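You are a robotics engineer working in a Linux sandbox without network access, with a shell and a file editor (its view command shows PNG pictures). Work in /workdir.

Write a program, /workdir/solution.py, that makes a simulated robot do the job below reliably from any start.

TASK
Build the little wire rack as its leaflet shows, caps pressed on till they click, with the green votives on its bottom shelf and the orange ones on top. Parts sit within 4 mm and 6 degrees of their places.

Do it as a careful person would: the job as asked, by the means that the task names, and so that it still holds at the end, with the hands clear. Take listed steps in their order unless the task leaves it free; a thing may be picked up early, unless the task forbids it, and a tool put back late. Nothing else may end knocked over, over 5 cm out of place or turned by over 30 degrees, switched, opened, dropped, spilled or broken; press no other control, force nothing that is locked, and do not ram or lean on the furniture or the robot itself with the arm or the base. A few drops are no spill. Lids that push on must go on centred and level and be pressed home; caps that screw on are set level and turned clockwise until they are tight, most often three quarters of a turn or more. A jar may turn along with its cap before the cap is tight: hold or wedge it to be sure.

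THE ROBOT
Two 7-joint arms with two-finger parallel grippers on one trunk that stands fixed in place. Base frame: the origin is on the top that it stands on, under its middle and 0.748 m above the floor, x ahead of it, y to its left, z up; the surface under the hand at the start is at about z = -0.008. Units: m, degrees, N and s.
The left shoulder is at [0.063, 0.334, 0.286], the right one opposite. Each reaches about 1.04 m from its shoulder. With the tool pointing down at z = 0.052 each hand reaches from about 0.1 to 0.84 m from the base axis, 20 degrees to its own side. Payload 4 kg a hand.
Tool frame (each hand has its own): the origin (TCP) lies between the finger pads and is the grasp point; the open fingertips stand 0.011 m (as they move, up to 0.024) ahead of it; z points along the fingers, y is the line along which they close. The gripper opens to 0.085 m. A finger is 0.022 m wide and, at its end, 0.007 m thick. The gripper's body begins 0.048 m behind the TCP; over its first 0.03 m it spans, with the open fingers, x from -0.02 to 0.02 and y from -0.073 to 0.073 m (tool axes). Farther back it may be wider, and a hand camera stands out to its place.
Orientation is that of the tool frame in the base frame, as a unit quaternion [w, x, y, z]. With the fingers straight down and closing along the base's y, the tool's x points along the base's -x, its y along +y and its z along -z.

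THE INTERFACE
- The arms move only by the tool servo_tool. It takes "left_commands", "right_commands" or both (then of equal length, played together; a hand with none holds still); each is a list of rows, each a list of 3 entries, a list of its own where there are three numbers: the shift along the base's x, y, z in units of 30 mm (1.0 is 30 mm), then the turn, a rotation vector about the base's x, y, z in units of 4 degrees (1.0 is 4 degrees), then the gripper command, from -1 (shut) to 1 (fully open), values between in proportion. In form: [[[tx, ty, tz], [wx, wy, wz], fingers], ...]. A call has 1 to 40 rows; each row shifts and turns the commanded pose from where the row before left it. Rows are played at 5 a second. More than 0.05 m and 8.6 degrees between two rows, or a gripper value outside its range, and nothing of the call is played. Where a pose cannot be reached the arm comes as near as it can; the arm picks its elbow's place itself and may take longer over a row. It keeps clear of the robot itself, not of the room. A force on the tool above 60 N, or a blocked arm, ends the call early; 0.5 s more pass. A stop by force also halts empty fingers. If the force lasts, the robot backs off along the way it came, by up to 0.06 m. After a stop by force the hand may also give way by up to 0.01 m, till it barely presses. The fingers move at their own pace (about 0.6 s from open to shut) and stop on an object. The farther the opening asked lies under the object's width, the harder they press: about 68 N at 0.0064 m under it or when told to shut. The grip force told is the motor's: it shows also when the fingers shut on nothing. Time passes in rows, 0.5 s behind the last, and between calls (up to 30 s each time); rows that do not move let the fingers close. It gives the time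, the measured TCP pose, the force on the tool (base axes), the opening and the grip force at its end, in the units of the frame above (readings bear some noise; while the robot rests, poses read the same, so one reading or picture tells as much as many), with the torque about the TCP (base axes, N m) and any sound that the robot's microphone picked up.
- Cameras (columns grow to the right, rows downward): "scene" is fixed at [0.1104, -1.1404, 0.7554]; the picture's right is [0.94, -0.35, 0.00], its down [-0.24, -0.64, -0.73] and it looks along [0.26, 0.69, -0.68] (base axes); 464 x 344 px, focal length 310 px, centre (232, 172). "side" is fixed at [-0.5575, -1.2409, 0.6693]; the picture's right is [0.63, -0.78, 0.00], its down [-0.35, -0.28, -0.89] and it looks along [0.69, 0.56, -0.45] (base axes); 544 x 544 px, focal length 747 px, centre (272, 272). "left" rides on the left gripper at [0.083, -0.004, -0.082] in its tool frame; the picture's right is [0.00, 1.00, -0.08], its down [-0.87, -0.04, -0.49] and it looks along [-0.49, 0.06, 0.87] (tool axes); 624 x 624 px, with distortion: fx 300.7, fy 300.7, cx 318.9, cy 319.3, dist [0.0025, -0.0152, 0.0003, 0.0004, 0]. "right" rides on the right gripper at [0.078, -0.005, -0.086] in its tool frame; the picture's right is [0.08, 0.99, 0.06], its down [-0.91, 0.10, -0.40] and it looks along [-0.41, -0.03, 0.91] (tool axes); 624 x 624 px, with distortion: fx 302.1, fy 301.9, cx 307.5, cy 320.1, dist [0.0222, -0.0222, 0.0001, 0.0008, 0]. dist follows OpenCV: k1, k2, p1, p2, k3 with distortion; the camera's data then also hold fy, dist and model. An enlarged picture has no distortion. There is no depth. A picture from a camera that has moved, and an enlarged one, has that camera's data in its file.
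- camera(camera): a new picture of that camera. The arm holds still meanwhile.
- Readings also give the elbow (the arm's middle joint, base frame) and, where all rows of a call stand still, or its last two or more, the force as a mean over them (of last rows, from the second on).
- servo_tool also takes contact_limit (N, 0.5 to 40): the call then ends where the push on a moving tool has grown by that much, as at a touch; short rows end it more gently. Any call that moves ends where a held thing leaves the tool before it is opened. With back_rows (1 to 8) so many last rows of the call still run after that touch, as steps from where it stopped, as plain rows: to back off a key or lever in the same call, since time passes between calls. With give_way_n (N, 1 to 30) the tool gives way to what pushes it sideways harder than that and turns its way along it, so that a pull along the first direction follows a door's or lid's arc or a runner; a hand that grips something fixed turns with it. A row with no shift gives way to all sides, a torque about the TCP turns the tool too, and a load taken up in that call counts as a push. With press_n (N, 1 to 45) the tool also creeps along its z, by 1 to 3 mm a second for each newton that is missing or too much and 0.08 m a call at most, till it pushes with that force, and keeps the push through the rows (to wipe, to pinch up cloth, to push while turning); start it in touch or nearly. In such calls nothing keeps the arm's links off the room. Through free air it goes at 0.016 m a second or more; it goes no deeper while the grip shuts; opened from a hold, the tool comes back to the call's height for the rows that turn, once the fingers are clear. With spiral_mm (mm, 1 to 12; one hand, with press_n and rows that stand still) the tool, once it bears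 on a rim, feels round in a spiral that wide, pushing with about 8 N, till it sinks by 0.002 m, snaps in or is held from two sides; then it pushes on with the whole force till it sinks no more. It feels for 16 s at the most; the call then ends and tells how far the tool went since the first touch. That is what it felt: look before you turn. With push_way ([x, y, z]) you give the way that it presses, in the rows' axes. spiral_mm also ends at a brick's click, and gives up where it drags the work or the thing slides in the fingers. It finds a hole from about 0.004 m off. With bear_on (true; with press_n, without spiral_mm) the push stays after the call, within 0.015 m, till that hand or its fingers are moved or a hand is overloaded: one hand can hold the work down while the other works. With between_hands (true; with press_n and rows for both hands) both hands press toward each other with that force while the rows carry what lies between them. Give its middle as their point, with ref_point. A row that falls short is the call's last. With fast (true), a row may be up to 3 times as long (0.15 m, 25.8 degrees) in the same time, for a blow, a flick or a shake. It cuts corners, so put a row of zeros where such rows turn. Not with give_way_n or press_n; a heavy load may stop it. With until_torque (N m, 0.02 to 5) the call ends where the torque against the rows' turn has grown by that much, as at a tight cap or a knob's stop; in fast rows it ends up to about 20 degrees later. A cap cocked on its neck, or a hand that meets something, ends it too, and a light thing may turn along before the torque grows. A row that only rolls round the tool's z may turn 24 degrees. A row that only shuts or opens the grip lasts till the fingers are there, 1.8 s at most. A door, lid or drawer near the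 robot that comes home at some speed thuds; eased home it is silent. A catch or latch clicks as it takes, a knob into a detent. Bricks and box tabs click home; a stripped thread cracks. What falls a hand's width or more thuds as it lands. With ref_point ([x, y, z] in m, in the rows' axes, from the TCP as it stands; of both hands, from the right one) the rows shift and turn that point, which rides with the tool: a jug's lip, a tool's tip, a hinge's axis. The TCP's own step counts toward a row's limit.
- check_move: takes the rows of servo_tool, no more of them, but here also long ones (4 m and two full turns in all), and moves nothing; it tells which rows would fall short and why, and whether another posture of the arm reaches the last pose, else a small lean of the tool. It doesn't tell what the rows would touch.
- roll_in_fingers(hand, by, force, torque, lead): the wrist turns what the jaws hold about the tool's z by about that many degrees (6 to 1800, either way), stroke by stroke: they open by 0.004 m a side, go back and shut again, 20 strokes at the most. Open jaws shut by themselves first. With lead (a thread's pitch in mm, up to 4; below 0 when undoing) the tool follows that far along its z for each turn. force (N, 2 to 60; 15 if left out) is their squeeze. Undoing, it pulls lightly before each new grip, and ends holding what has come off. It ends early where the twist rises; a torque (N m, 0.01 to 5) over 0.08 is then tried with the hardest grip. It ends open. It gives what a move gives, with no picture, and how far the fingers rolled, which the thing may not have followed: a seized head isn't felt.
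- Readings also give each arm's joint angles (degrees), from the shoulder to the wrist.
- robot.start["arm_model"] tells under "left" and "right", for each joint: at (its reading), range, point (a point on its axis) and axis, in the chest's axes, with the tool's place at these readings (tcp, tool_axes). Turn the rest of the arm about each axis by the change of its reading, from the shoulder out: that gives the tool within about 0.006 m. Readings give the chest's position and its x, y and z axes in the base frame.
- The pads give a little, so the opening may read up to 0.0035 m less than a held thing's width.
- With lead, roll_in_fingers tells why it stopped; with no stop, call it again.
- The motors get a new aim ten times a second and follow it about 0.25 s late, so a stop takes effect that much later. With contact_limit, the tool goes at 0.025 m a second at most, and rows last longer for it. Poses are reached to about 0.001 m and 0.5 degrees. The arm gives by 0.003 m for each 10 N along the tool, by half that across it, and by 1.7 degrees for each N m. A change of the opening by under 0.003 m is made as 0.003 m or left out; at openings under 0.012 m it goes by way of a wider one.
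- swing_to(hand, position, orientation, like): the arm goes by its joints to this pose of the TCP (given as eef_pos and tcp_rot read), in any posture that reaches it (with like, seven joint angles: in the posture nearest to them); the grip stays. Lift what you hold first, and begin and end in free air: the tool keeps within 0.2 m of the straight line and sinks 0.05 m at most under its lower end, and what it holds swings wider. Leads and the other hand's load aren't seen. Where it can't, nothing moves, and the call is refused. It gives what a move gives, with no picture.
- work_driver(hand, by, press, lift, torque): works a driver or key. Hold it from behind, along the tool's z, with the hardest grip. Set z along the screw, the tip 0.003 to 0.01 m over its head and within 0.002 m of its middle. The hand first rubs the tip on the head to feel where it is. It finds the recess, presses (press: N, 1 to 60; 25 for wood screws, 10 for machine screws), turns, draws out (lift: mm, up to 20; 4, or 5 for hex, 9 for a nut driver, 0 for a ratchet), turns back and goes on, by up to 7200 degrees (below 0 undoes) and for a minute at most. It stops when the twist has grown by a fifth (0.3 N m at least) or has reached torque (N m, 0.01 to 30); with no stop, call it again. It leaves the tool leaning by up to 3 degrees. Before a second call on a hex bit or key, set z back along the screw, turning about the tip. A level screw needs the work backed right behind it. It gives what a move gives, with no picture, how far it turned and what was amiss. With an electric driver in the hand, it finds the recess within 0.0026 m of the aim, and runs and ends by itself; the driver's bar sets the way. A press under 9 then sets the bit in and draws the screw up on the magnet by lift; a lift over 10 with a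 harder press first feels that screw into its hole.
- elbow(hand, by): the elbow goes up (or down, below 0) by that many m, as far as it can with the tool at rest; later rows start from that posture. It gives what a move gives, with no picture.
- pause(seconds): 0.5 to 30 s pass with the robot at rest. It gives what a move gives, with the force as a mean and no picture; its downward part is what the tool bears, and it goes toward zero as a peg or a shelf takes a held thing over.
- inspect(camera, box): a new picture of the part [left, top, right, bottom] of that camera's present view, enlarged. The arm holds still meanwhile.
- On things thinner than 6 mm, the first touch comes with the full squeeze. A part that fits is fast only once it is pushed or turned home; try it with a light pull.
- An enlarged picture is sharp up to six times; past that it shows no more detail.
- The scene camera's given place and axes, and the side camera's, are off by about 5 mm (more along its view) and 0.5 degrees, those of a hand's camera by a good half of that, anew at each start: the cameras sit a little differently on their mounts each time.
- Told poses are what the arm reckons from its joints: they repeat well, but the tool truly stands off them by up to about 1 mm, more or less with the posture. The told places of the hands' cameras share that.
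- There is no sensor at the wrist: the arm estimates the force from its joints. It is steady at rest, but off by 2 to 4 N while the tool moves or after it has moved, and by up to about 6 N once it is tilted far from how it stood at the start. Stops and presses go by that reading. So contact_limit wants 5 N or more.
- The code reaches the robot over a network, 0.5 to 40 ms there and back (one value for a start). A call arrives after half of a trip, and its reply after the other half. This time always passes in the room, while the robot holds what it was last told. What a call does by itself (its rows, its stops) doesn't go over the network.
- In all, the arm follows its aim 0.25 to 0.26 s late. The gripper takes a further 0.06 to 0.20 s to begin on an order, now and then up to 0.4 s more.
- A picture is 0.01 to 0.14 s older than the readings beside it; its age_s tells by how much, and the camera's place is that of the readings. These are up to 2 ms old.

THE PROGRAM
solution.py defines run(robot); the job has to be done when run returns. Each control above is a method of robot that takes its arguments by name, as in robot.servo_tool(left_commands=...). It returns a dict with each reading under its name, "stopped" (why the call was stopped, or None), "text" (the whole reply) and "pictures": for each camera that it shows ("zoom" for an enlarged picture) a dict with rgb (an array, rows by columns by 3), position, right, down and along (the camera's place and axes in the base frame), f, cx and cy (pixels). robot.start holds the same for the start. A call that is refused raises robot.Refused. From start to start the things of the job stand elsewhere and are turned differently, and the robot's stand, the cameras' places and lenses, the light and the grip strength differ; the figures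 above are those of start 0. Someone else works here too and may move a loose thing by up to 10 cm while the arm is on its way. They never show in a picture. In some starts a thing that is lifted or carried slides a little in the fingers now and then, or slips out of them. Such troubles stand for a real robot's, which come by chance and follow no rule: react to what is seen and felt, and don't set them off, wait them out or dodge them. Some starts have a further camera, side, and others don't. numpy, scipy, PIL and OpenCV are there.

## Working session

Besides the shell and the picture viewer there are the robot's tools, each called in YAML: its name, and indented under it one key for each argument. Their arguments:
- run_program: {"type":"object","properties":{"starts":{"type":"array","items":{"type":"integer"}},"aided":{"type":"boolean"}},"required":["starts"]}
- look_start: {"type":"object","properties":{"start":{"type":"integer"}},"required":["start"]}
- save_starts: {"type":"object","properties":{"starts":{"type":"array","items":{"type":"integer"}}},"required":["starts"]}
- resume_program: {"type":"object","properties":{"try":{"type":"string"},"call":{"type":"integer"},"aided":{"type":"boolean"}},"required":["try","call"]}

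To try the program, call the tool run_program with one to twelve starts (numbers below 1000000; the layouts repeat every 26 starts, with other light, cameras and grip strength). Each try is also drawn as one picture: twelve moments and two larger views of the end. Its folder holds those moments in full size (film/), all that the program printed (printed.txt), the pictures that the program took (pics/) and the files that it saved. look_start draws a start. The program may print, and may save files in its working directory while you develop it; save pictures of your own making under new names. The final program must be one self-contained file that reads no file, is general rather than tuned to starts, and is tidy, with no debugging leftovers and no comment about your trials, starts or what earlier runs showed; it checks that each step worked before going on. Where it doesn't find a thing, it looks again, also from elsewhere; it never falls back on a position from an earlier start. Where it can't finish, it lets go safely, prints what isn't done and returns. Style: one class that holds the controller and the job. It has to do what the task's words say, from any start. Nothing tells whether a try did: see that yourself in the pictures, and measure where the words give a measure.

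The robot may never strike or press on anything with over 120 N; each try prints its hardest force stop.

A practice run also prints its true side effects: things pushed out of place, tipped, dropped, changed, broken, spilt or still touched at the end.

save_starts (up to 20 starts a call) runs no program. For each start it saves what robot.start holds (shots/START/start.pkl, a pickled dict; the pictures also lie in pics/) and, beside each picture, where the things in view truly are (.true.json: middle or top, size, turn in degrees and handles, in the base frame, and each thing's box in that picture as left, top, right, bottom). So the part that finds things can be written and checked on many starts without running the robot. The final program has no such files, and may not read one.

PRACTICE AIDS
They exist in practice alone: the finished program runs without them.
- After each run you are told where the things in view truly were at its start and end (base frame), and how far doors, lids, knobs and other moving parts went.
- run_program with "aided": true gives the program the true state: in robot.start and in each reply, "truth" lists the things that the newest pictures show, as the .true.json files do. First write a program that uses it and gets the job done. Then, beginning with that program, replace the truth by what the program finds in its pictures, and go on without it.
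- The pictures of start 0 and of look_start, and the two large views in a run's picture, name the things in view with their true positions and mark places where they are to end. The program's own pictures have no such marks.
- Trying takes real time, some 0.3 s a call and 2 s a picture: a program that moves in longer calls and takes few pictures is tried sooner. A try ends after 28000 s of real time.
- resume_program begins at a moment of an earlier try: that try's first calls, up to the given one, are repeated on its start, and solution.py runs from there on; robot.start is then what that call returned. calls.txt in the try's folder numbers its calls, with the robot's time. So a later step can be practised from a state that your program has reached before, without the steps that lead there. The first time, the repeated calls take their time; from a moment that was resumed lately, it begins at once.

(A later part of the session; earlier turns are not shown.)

run_program:
  starts: [1,2,3,4,5,7,8,11,12,13,14]
  aided: true

```text
start 1: the program ran to its end; ended at 164 s after 177 calls; force stops 0; side effects: none; picture: runs/007_start1/film.png
truly, at the start (base frame, m): footed wire shelf middle [0.241, -0.279, 0.012], turned 89.0 degrees; long post middle [0.432, -0.382, 0.069], turned -128.0 degrees; long post middle [0.479, -0.256, 0.069], turned 105.0 degrees; long post middle [0.425, -0.349, 0.069], turned 130.0 degrees; long post middle [0.385, -0.323, 0.069], turned 78.0 degrees; small wire shelf middle [0.261, -0.048, 0.002], turned -3.0 degrees; short post middle [0.399, -0.375, 0.055], turned -159.0 degrees; short post middle [0.492, -0.284, 0.055], turned -135.0 degrees; short post middle [0.442, -0.22, 0.055], turned 123.0 degrees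; short post middle [0.458, -0.284, 0.055], turned -138.0 degrees; small wire shelf middle [0.185, -0.548, 0.002], turned 73.0 degrees; guard rail middle [0.459, -0.537, 0.021], turned 78.0 degrees; guard rail middle [0.42, -0.529, 0.021], turned 78.0 degrees; green votive middle [0.471, -0.014, 0.02], turned -97.0 degrees; green votive middle [0.609, -0.058, 0.02], turned 69.0 degrees; orange votive middle [0.431, -0.065, 0.02], turned 166.0 degrees
truly, at the end (base frame, m): footed wire shelf middle [0.241, -0.279, 0.012], turned 89.0 degrees; long post middle [0.432, -0.382, 0.069], turned -128.0 degrees; long post middle [0.479, -0.256, 0.069], turned 105.0 degrees; long post middle [0.425, -0.349, 0.069], turned 130.0 degrees; long post middle [0.385, -0.323, 0.069], turned 78.0 degrees; small wire shelf middle [0.261, -0.048, 0.002], turned -3.0 degrees; short post middle [0.399, -0.375, 0.055], turned -159.0 degrees; short post middle [0.492, -0.284, 0.055], turned -135.0 degrees; short post middle [0.442, -0.22, 0.055], turned 123.0 degrees; short post middle [0.458, -0.284, 0.055], turned -138.0 degrees; small wire shelf middle [0.185, -0.548, 0.002], turned 73.0 degrees; guard rail middle [0.459, -0.537, 0.021], turned 78.0 degrees; guard rail middle [0.42, -0.529, 0.021], turned 78.0 degrees; green votive middle [0.471, -0.014, 0.02], turned -97.0 degrees; green votive middle [0.609, -0.058, 0.02], turned 69.0 degrees; orange votive middle [0.431, -0.065, 0.02], turned 166.0 degrees

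start 2: the program ran to its end; ended at 161 s after 177 calls; force stops 0; side effects: none; picture: runs/007_start2/film.png
truly, at the start (base frame, m): footed wire shelf middle [0.26, -0.386, 0.008], turned -88.0 degrees; long post middle [0.379, -0.3, 0.064], turned 120.0 degrees; long post middle [0.407, -0.487, 0.064], turned 53.0 degrees; long post middle [0.423, -0.511, 0.064], turned -113.0 degrees; long post middle [0.36, -0.266, 0.064], turned -176.0 degrees; small wire shelf middle [0.224, -0.117, -0.003], turned -112.0 degrees; short post middle [0.43, -0.272, 0.05], turned -99.0 degrees; short post middle [0.388, -0.519, 0.05], turned 56.0 degrees; short post middle [0.398, -0.245, 0.05], turned -147.0 degrees; short post middle [0.371, -0.487, 0.05], turned 99.0 degrees; small wire shelf middle [0.246, -0.651, -0.003], turned -102.0 degrees; guard rail middle [0.468, -0.675, 0.016], turned 110.0 degrees; guard rail middle [0.431, -0.688, 0.016], turned 110.0 degrees; green votive middle [0.381, -0.36, 0.015], turned -43.0 degrees; green votive middle [0.475, -0.083, 0.015], turned -97.0 degrees; orange votive middle [0.45, -0.026, 0.015], turned -12.0 degrees
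truly, at the end (base frame, m): footed wire shelf middle [0.26, -0.386, 0.008], turned -88.0 degrees; long post middle [0.379, -0.3, 0.064], turned 120.0 degrees; long post middle [0.407, -0.487, 0.064], turned 53.0 degrees; long post middle [0.423, -0.511, 0.064], turned -113.0 degrees; long post middle [0.36, -0.266, 0.064], turned -176.0 degrees; small wire shelf middle [0.224, -0.117, -0.003], turned -112.0 degrees; short post middle [0.43, -0.272, 0.05], turned -99.0 degrees; short post middle [0.388, -0.519, 0.05], turned 56.0 degrees; short post middle [0.398, -0.245, 0.05], turned -147.0 degrees; short post middle [0.371, -0.487, 0.05], turned 99.0 degrees; small wire shelf middle [0.246, -0.651, -0.003], turned -102.0 degrees; guard rail middle [0.468, -0.675, 0.016], turned 110.0 degrees; guard rail middle [0.431, -0.688, 0.016], turned 110.0 degrees; green votive middle [0.381, -0.36, 0.015], turned -43.0 degrees; green votive middle [0.475, -0.083, 0.015], turned -97.0 degrees; orange votive middle [0.45, -0.026, 0.015], turned -12.0 degrees

start 3: the program ran to its end; ended at 162 s after 177 calls; force stops 0; side effects: none; picture: runs/007_start3/film.png
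truly, at the start (base frame, m): footed wire shelf middle [0.267, -0.254, 0.012], turned -91.0 degrees; long post middle [0.461, -0.379, 0.072], turned -14.0 degrees; long post middle [0.433, -0.2, 0.072], turned -106.0 degrees; long post middle [0.441, -0.159, 0.072], turned -111.0 degrees; long post middle [0.395, -0.212, 0.072], turned -26.0 degrees; small wire shelf middle [0.204, 0.008, 0.001], turned 89.0 degrees; short post middle [0.393, -0.371, 0.058], turned -142.0 degrees; short post middle [0.41, -0.337, 0.058], turned 65.0 degrees; short post middle [0.405, -0.177, 0.058], turned 130.0 degrees; short post middle [0.442, -0.346, 0.058], turned -54.0 degrees; small wire shelf middle [0.167, -0.525, 0.001], turned -5.0 degrees; guard rail middle [0.462, -0.567, 0.022], turned 97.0 degrees; guard rail middle [0.42, -0.572, 0.022], turned 97.0 degrees; green votive middle [0.541, 0.086, 0.02], turned 180.0 degrees; green votive middle [0.433, -0.277, 0.02], turned 119.0 degrees; orange votive middle [0.469, -0.041, 0.02], turned -89.0 degrees
truly, at the end (base frame, m): footed wire shelf middle [0.267, -0.254, 0.012], turned -91.0 degrees; long post middle [0.461, -0.379, 0.072], turned -14.0 degrees; long post middle [0.433, -0.2, 0.072], turned -106.0 degrees; long post middle [0.441, -0.159, 0.072], turned -111.0 degrees; long post middle [0.395, -0.212, 0.072], turned -26.0 degrees; small wire shelf middle [0.204, 0.008, 0.001], turned 89.0 degrees; short post middle [0.393, -0.371, 0.058], turned -142.0 degrees; short post middle [0.41, -0.337, 0.058], turned 65.0 degrees; short post middle [0.405, -0.177, 0.058], turned 130.0 degrees; short post middle [0.442, -0.346, 0.058], turned -54.0 degrees; small wire shelf middle [0.167, -0.525, 0.001], turned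 -5.0 degrees; guard rail middle [0.462, -0.567, 0.022], turned 97.0 degrees; guard rail middle [0.42, -0.572, 0.022], turned 97.0 degrees; green votive middle [0.541, 0.086, 0.02], turned 180.0 degrees; green votive middle [0.433, -0.277, 0.02], turned 119.0 degrees; orange votive middle [0.469, -0.041, 0.02], turned -89.0 degrees

start 4: the program ran to its end; ended at 162 s after 177 calls; force stops 0; side effects: none; picture: runs/007_start4/film.png
truly, at the start (base frame, m): footed wire shelf middle [0.334, -0.411, 0.016], turned -93.0 degrees; long post middle [0.454, -0.318, 0.072], turned -4.0 degrees; long post middle [0.487, -0.31, 0.072], turned -166.0 degrees; long post middle [0.455, -0.489, 0.072], turned -25.0 degrees; long post middle [0.44, -0.525, 0.072], turned -81.0 degrees; small wire shelf middle [0.166, -0.126, 0.006], turned -73.0 degrees; short post middle [0.488, -0.356, 0.059], turned -72.0 degrees; short post middle [0.445, -0.368, 0.059], turned 15.0 degrees; short post middle [0.502, -0.552, 0.059], turned -8.0 degrees; short post middle [0.491, -0.512, 0.059], turned -8.0 degrees; small wire shelf middle [0.099, -0.594, 0.006], turned -173.0 degrees; guard rail middle [0.475, -0.708, 0.025], turned 108.0 degrees; guard rail middle [0.438, -0.72, 0.025], turned 108.0 degrees; green votive middle [0.368, -0.175, 0.024], turned -86.0 degrees; green votive middle [0.461, -0.142, 0.024], turned -114.0 degrees; orange votive middle [0.471, -0.207, 0.024], turned -140.0 degrees
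truly, at the end (base frame, m): footed wire shelf middle [0.334, -0.411, 0.016], turned -93.0 degrees; long post middle [0.454, -0.318, 0.072], turned -4.0 degrees; long post middle [0.487, -0.31, 0.072], turned -166.0 degrees; long post middle [0.455, -0.489, 0.072], turned -25.0 degrees; long post middle [0.44, -0.525, 0.072], turned -81.0 degrees; small wire shelf middle [0.166, -0.126, 0.006], turned -73.0 degrees; short post middle [0.488, -0.356, 0.059], turned -72.0 degrees; short post middle [0.445, -0.368, 0.059], turned 15.0 degrees; short post middle [0.502, -0.552, 0.059], turned -8.0 degrees; short post middle [0.491, -0.512, 0.059], turned -8.0 degrees; small wire shelf middle [0.099, -0.594, 0.006], turned -173.0 degrees; guard rail middle [0.475, -0.708, 0.025], turned 108.0 degrees; guard rail middle [0.438, -0.72, 0.025], turned 108.0 degrees; green votive middle [0.368, -0.175, 0.024], turned -86.0 degrees; green votive middle [0.461, -0.142, 0.024], turned -114.0 degrees; orange votive middle [0.471, -0.207, 0.024], turned -140.0 degrees

start 5: the program ran to its end; ended at 164 s after 177 calls; force stops 0; side effects: none; picture: runs/007_start5/film.png
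truly, at the start (base frame, m): footed wire shelf middle [0.252, -0.248, 0.014], turned 161.0 degrees; long post middle [0.532, -0.4, 0.068], turned 42.0 degrees; long post middle [0.48, -0.411, 0.068], turned -144.0 degrees; long post middle [0.498, -0.186, 0.068], turned -124.0 degrees; long post middle [0.489, -0.44, 0.068], turned 35.0 degrees; small wire shelf middle [0.23, -0.017, 0.004], turned 21.0 degrees; short post middle [0.492, -0.222, 0.055], turned -106.0 degrees; short post middle [0.521, -0.373, 0.055], turned 53.0 degrees; short post middle [0.446, -0.178, 0.055], turned -93.0 degrees; short post middle [0.46, -0.218, 0.055], turned -178.0 degrees; small wire shelf middle [0.19, -0.554, 0.004], turned 63.0 degrees; guard rail middle [0.528, -0.57, 0.022], turned 72.0 degrees; guard rail middle [0.492, -0.558, 0.022], turned 72.0 degrees; green votive middle [0.446, 0.043, 0.021], turned -117.0 degrees; green votive middle [0.571, 0.067, 0.021], turned 66.0 degrees; orange votive middle [0.524, -0.101, 0.021], turned -77.0 degrees
truly, at the end (base frame, m): footed wire shelf middle [0.252, -0.248, 0.014], turned 161.0 degrees; long post middle [0.532, -0.4, 0.068], turned 42.0 degrees; long post middle [0.48, -0.411, 0.068], turned -144.0 degrees; long post middle [0.498, -0.186, 0.068], turned -124.0 degrees; long post middle [0.489, -0.44, 0.068], turned 35.0 degrees; small wire shelf middle [0.23, -0.017, 0.004], turned 21.0 degrees; short post middle [0.492, -0.222, 0.055], turned -106.0 degrees; short post middle [0.521, -0.373, 0.055], turned 53.0 degrees; short post middle [0.446, -0.178, 0.055], turned -93.0 degrees; short post middle [0.46, -0.218, 0.055], turned -178.0 degrees; small wire shelf middle [0.19, -0.554, 0.004], turned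 63.0 degrees; guard rail middle [0.528, -0.57, 0.022], turned 72.0 degrees; guard rail middle [0.492, -0.558, 0.022], turned 72.0 degrees; green votive middle [0.446, 0.043, 0.021], turned -117.0 degrees; green votive middle [0.571, 0.067, 0.021], turned 66.0 degrees; orange votive middle [0.524, -0.101, 0.021], turned -77.0 degrees

start 7: the program ran to its end; ended at 165 s after 177 calls; force stops 0; side effects: none; picture: runs/007_start7/film.png
truly, at the start (base frame, m): footed wire shelf middle [0.351, -0.315, 0.018], turned -88.0 degrees; long post middle [0.514, -0.476, 0.076], turned -172.0 degrees; long post middle [0.503, -0.241, 0.076], turned -23.0 degrees; long post middle [0.46, -0.414, 0.076], turned -163.0 degrees; long post middle [0.515, -0.439, 0.076], turned 89.0 degrees; small wire shelf middle [0.27, -0.023, 0.007], turned -88.0 degrees; short post middle [0.473, -0.454, 0.062], turned 30.0 degrees; short post middle [0.529, -0.209, 0.062], turned 62.0 degrees; short post middle [0.474, -0.211, 0.062], turned 179.0 degrees; short post middle [0.474, -0.249, 0.062], turned -11.0 degrees; small wire shelf middle [0.216, -0.582, 0.007], turned 28.0 degrees; guard rail middle [0.537, -0.587, 0.027], turned 102.0 degrees; guard rail middle [0.496, -0.595, 0.027], turned 102.0 degrees; green votive middle [0.418, -0.125, 0.025], turned -86.0 degrees; green votive middle [0.457, 0.072, 0.025], turned -56.0 degrees; orange votive middle [0.521, -0.139, 0.025], turned -96.0 degrees
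truly, at the end (base frame, m): footed wire shelf middle [0.351, -0.315, 0.018], turned -88.0 degrees; long post middle [0.514, -0.476, 0.076], turned -172.0 degrees; long post middle [0.503, -0.241, 0.076], turned -23.0 degrees; long post middle [0.46, -0.414, 0.076], turned -163.0 degrees; long post middle [0.515, -0.439, 0.076], turned 89.0 degrees; small wire shelf middle [0.269, 0.049, 0.007], turned -89.0 degrees; short post middle [0.473, -0.454, 0.062], turned 30.0 degrees; short post middle [0.529, -0.209, 0.062], turned 62.0 degrees; short post middle [0.474, -0.211, 0.062], turned 179.0 degrees; short post middle [0.474, -0.249, 0.062], turned -11.0 degrees; small wire shelf middle [0.216, -0.582, 0.007], turned 28.0 degrees; guard rail middle [0.537, -0.587, 0.027], turned 102.0 degrees; guard rail middle [0.496, -0.595, 0.027], turned 102.0 degrees; green votive middle [0.418, -0.125, 0.025], turned -86.0 degrees; green votive middle [0.457, 0.072, 0.025], turned -56.0 degrees; orange votive middle [0.521, -0.139, 0.025], turned -96.0 degrees

start 8: the program ran to its end; ended at 162 s after 177 calls; force stops 0; side effects: none; picture: runs/007_start8/film.png
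truly, at the start (base frame, m): footed wire shelf middle [0.363, -0.423, 0.01], turned -87.0 degrees; long post middle [0.509, -0.478, 0.064], turned -1.0 degrees; long post middle [0.468, -0.355, 0.064], turned -18.0 degrees; long post middle [0.5, -0.356, 0.064], turned 13.0 degrees; long post middle [0.492, -0.515, 0.064], turned 93.0 degrees; small wire shelf middle [0.22, -0.192, 0.0], turned -111.0 degrees; short post middle [0.514, -0.533, 0.05], turned 41.0 degrees; short post middle [0.521, -0.31, 0.05], turned -19.0 degrees; short post middle [0.455, -0.305, 0.05], turned 10.0 degrees; short post middle [0.473, -0.495, 0.05], turned 100.0 degrees; small wire shelf middle [0.364, -0.705, 0.0], turned -91.0 degrees; guard rail middle [0.568, -0.673, 0.019], turned 100.0 degrees; guard rail middle [0.531, -0.68, 0.019], turned 100.0 degrees; green votive middle [0.373, -0.279, 0.017], turned -76.0 degrees; green votive middle [0.506, -0.201, 0.017], turned -110.0 degrees; orange votive middle [0.546, -0.02, 0.017], turned -12.0 degrees
truly, at the end (base frame, m): footed wire shelf middle [0.363, -0.423, 0.01], turned -87.0 degrees; long post middle [0.509, -0.478, 0.064], turned -1.0 degrees; long post middle [0.468, -0.355, 0.064], turned -18.0 degrees; long post middle [0.5, -0.356, 0.064], turned 13.0 degrees; long post middle [0.492, -0.515, 0.064], turned 93.0 degrees; small wire shelf middle [0.22, -0.192, 0.0], turned -111.0 degrees; short post middle [0.514, -0.533, 0.05], turned 41.0 degrees; short post middle [0.521, -0.31, 0.05], turned -19.0 degrees; short post middle [0.455, -0.305, 0.05], turned 10.0 degrees; short post middle [0.473, -0.495, 0.05], turned 100.0 degrees; small wire shelf middle [0.364, -0.705, 0.0], turned -91.0 degrees;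 guard rail middle [0.568, -0.673, 0.019], turned 100.0 degrees; guard rail middle [0.531, -0.68, 0.019], turned 100.0 degrees; green votive middle [0.373, -0.279, 0.017], turned -76.0 degrees; green votive middle [0.506, -0.201, 0.017], turned -110.0 degrees; orange votive middle [0.546, -0.02, 0.017], turned -12.0 degrees

start 11: the program ran to its end; ended at 64 s after 115 calls; force stops 0; side effects: none; picture: runs/007_start11/film.png
truly, at the start (base frame, m): footed wire shelf middle [0.328, -0.03, 0.016], turned -94.0 degrees; long post middle [0.515, -0.153, 0.076], turned 92.0 degrees; long post middle [0.509, 0.068, 0.076], turned 15.0 degrees; long post middle [0.492, -0.088, 0.076], turned -147.0 degrees; long post middle [0.486, -0.134, 0.076], turned -154.0 degrees; small wire shelf middle [0.243, 0.264, 0.005], turned -87.0 degrees; short post middle [0.504, 0.028, 0.061], turned -140.0 degrees; short post middle [0.474, 0.06, 0.061], turned 42.0 degrees; short post middle [0.537, -0.101, 0.061], turned -137.0 degrees; short post middle [0.471, 0.011, 0.061], turned -132.0 degrees; small wire shelf middle [0.24, -0.254, 0.005], turned -177.0 degrees; guard rail middle [0.473, -0.331, 0.025], turned 102.0 degrees; guard rail middle [0.432, -0.339, 0.025], turned 102.0 degrees; green votive middle [0.393, 0.398, 0.024], turned -71.0 degrees; green votive middle [0.378, 0.248, 0.024], turned -84.0 degrees; orange votive middle [0.408, 0.166, 0.024], turned -47.0 degrees
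truly, at the end (base frame, m): footed wire shelf middle [0.328, -0.03, 0.016], turned -94.0 degrees; long post middle [0.515, -0.153, 0.076], turned 92.0 degrees; long post middle [0.509, 0.068, 0.076], turned 15.0 degrees; long post middle [0.492, -0.088, 0.076], turned -147.0 degrees; long post middle [0.486, -0.134, 0.076], turned -154.0 degrees; small wire shelf middle [0.243, 0.264, 0.005], turned -87.0 degrees; short post middle [0.504, 0.028, 0.061], turned -140.0 degrees; short post middle [0.474, 0.06, 0.061], turned 42.0 degrees; short post middle [0.537, -0.101, 0.061], turned -137.0 degrees; short post middle [0.471, 0.011, 0.061], turned -132.0 degrees; small wire shelf middle [0.24, -0.254, 0.005], turned -177.0 degrees; guard rail middle [0.473, -0.331, 0.025], turned 102.0 degrees; guard rail middle [0.432, -0.339, 0.025], turned 102.0 degrees; green votive middle [0.393, 0.398, 0.024], turned -71.0 degrees; green votive middle [0.378, 0.248, 0.024], turned -84.0 degrees; orange votive middle [0.408, 0.166, 0.024], turned -47.0 degrees

start 12: the program ran to its end; ended at 166 s after 177 calls; force stops 0; side effects: none; picture: runs/007_start12/film.png
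truly, at the start (base frame, m): footed wire shelf middle [0.237, -0.386, 0.01], turned 92.0 degrees; long post middle [0.523, -0.343, 0.066], turned -34.0 degrees; long post middle [0.5, -0.507, 0.066], turned 41.0 degrees; long post middle [0.475, -0.371, 0.066], turned -9.0 degrees; long post middle [0.458, -0.348, 0.066], turned 160.0 degrees; small wire shelf middle [0.188, -0.09, 0.0], turned -168.0 degrees; short post middle [0.507, -0.552, 0.052], turned 41.0 degrees; short post middle [0.485, -0.318, 0.052], turned -111.0 degrees; short post middle [0.532, -0.506, 0.052], turned -74.0 degrees; short post middle [0.549, -0.532, 0.052], turned -86.0 degrees; small wire shelf middle [0.343, -0.673, 0.0], turned -92.0 degrees; guard rail middle [0.505, -0.687, 0.019], turned 100.0 degrees; guard rail middle [0.467, -0.694, 0.019], turned 100.0 degrees; green votive middle [0.382, -0.374, 0.018], turned 135.0 degrees; green votive middle [0.462, -0.079, 0.018], turned -123.0 degrees; orange votive middle [0.612, -0.056, 0.018], turned 174.0 degrees
truly, at the end (base frame, m): footed wire shelf middle [0.237, -0.386, 0.01], turned 92.0 degrees; long post middle [0.523, -0.343, 0.066], turned -34.0 degrees; long post middle [0.5, -0.507, 0.066], turned 41.0 degrees; long post middle [0.475, -0.371, 0.066], turned -9.0 degrees; long post middle [0.458, -0.348, 0.066], turned 160.0 degrees; small wire shelf middle [0.188, -0.09, 0.0], turned -168.0 degrees; short post middle [0.507, -0.552, 0.052], turned 41.0 degrees; short post middle [0.485, -0.318, 0.052], turned -111.0 degrees; short post middle [0.532, -0.506, 0.052], turned -74.0 degrees; short post middle [0.549, -0.532, 0.052], turned -86.0 degrees; small wire shelf middle [0.343, -0.673, 0.0], turned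 -92.0 degrees; guard rail middle [0.505, -0.687, 0.019], turned 100.0 degrees; guard rail middle [0.467, -0.694, 0.019], turned 100.0 degrees; green votive middle [0.382, -0.374, 0.018], turned 135.0 degrees; green votive middle [0.462, -0.079, 0.018], turned -123.0 degrees; orange votive middle [0.612, -0.056, 0.018], turned 174.0 degrees

start 13: the program ran to its end; ended at 63 s after 115 calls; force stops 0; side effects: none; picture: runs/007_start13/film.png
truly, at the start (base frame, m): footed wire shelf middle [0.209, -0.026, 0.016], turned 84.0 degrees; long post middle [0.449, 0.067, 0.076], turned -129.0 degrees; long post middle [0.446, 0.017, 0.076], turned 51.0 degrees; long post middle [0.359, -0.179, 0.076], turned -56.0 degrees; long post middle [0.361, -0.228, 0.076], turned 98.0 degrees; small wire shelf middle [0.245, 0.208, 0.006], turned 171.0 degrees; short post middle [0.473, 0.085, 0.061], turned -68.0 degrees; short post middle [0.397, -0.165, 0.061], turned -6.0 degrees; short post middle [0.418, -0.209, 0.061], turned -110.0 degrees; short post middle [0.472, 0.043, 0.061], turned 55.0 degrees; small wire shelf middle [0.195, -0.304, 0.006], turned -94.0 degrees; guard rail middle [0.511, -0.311, 0.026], turned 83.0 degrees; guard rail middle [0.47, -0.306, 0.026], turned 83.0 degrees; green votive middle [0.475, 0.266, 0.024], turned -129.0 degrees; green votive middle [0.436, -0.082, 0.024], turned -155.0 degrees; orange votive middle [0.562, 0.26, 0.024], turned 12.0 degrees
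truly, at the end (base frame, m): footed wire shelf middle [0.209, -0.026, 0.016], turned 84.0 degrees; long post middle [0.449, 0.067, 0.076], turned -129.0 degrees; long post middle [0.446, 0.017, 0.076], turned 51.0 degrees; long post middle [0.359, -0.179, 0.076], turned -56.0 degrees; long post middle [0.361, -0.228, 0.076], turned 98.0 degrees; small wire shelf middle [0.245, 0.208, 0.006], turned 171.0 degrees; short post middle [0.473, 0.085, 0.061], turned -68.0 degrees; short post middle [0.397, -0.165, 0.061], turned -6.0 degrees; short post middle [0.418, -0.209, 0.061], turned -110.0 degrees; short post middle [0.472, 0.043, 0.061], turned 55.0 degrees; small wire shelf middle [0.195, -0.304, 0.006], turned -94.0 degrees; guard rail middle [0.511, -0.311, 0.026], turned 83.0 degrees; guard rail middle [0.47, -0.306, 0.026], turned 83.0 degrees; green votive middle [0.475, 0.266, 0.024], turned -129.0 degrees; green votive middle [0.436, -0.082, 0.024], turned -155.0 degrees; orange votive middle [0.562, 0.26, 0.024], turned 12.0 degrees

start 14: the program ran to its end; ended at 163 s after 177 calls; force stops 0; side effects: none; picture: runs/007_start14/film.png
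truly, at the start (base frame, m): footed wire shelf middle [0.32, -0.33, 0.01], turned -91.0 degrees; long post middle [0.485, -0.266, 0.069], turned -149.0 degrees; long post middle [0.474, -0.387, 0.069], turned 70.0 degrees; long post middle [0.454, -0.358, 0.069], turned -38.0 degrees; long post middle [0.491, -0.209, 0.069], turned -2.0 degrees; small wire shelf middle [0.302, -0.058, -0.001], turned -89.0 degrees; short post middle [0.51, -0.248, 0.054], turned 0.0 degrees; short post middle [0.496, -0.411, 0.054], turned 154.0 degrees; short post middle [0.499, -0.354, 0.054], turned -32.0 degrees; short post middle [0.449, -0.245, 0.054], turned -109.0 degrees; small wire shelf middle [0.236, -0.592, -0.001], turned 125.0 degrees; guard rail middle [0.454, -0.568, 0.019], turned 96.0 degrees; guard rail middle [0.412, -0.572, 0.019], turned 96.0 degrees; green votive middle [0.606, 0.026, 0.018], turned -77.0 degrees; green votive middle [0.496, 0.056, 0.018], turned -152.0 degrees; orange votive middle [0.445, -0.043, 0.018], turned -94.0 degrees
truly, at the end (base frame, m): footed wire shelf middle [0.32, -0.33, 0.01], turned -91.0 degrees; long post middle [0.485, -0.266, 0.069], turned -149.0 degrees; long post middle [0.474, -0.387, 0.069], turned 70.0 degrees; long post middle [0.454, -0.358, 0.069], turned -38.0 degrees; long post middle [0.491, -0.209, 0.069], turned -2.0 degrees; small wire shelf middle [0.247, 0.006, -0.001], turned -90.0 degrees; short post middle [0.51, -0.248, 0.054], turned 0.0 degrees; short post middle [0.496, -0.411, 0.054], turned 154.0 degrees; short post middle [0.499, -0.354, 0.054], turned -32.0 degrees; short post middle [0.449, -0.245, 0.054], turned -109.0 degrees; small wire shelf middle [0.236, -0.592, -0.001],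 turned 125.0 degrees; guard rail middle [0.454, -0.568, 0.019], turned 96.0 degrees; guard rail middle [0.412, -0.572, 0.019], turned 96.0 degrees; green votive middle [0.606, 0.026, 0.018], turned -77.0 degrees; green votive middle [0.496, 0.056, 0.018], turned -152.0 degrees; orange votive middle [0.445, -0.043, 0.018], turned -94.0 degrees
```

```bash
cd /workdir; for d in runs/007*; do grep -E "^(/work|real|refused)" $d/log.txt | cut -c1-130 | tr '\n' ' '; echo; done
```

```text
/workdir/runs/007_start1 True 2 Mon Jan  4 21:34:14 2027 real 282.36267256736755 Mon Jan  4 21:38:57 2027 
/workdir/runs/007_start11 True 2 Mon Jan  4 21:34:58 2027 real 176.27814173698425 Mon Jan  4 21:37:54 2027 
/workdir/runs/007_start12 True 2 Mon Jan  4 21:34:15 2027 real 296.0545012950897 Mon Jan  4 21:39:11 2027 
/workdir/runs/007_start13 True 2 Mon Jan  4 21:34:49 2027 real 169.94630408287048 Mon Jan  4 21:37:39 2027 
/workdir/runs/007_start14 True 2 Mon Jan  4 21:34:58 2027 real 268.83765864372253 Mon Jan  4 21:39:27 2027 
/workdir/runs/007_start2 True 2 Mon Jan  4 21:34:15 2027 real 278.63764810562134 Mon Jan  4 21:38:53 2027 
/workdir/runs/007_start3 True 2 Mon Jan  4 21:35:25 2027 real 260.18726658821106 Mon Jan  4 21:39:45 2027 
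/workdir/runs/007_start4 True 2 Mon Jan  4 21:34:56 2027 real 263.86384415626526 Mon Jan  4 21:39:20 2027 
/workdir/runs/007_start5 True 2 Mon Jan  4 21:35:31 2027 real 254.13936924934387 Mon Jan  4 21:39:46 2027 
/workdir/runs/007_start7 True 2 Mon Jan  4 21:35:31 2027 real 255.79423451423645 Mon Jan  4 21:39:47 2027 
/workdir/runs/007_start8 True 2 Mon Jan  4 21:34:15 2027 real 292.61656498908997 Mon Jan  4 21:39:07 2027 
```

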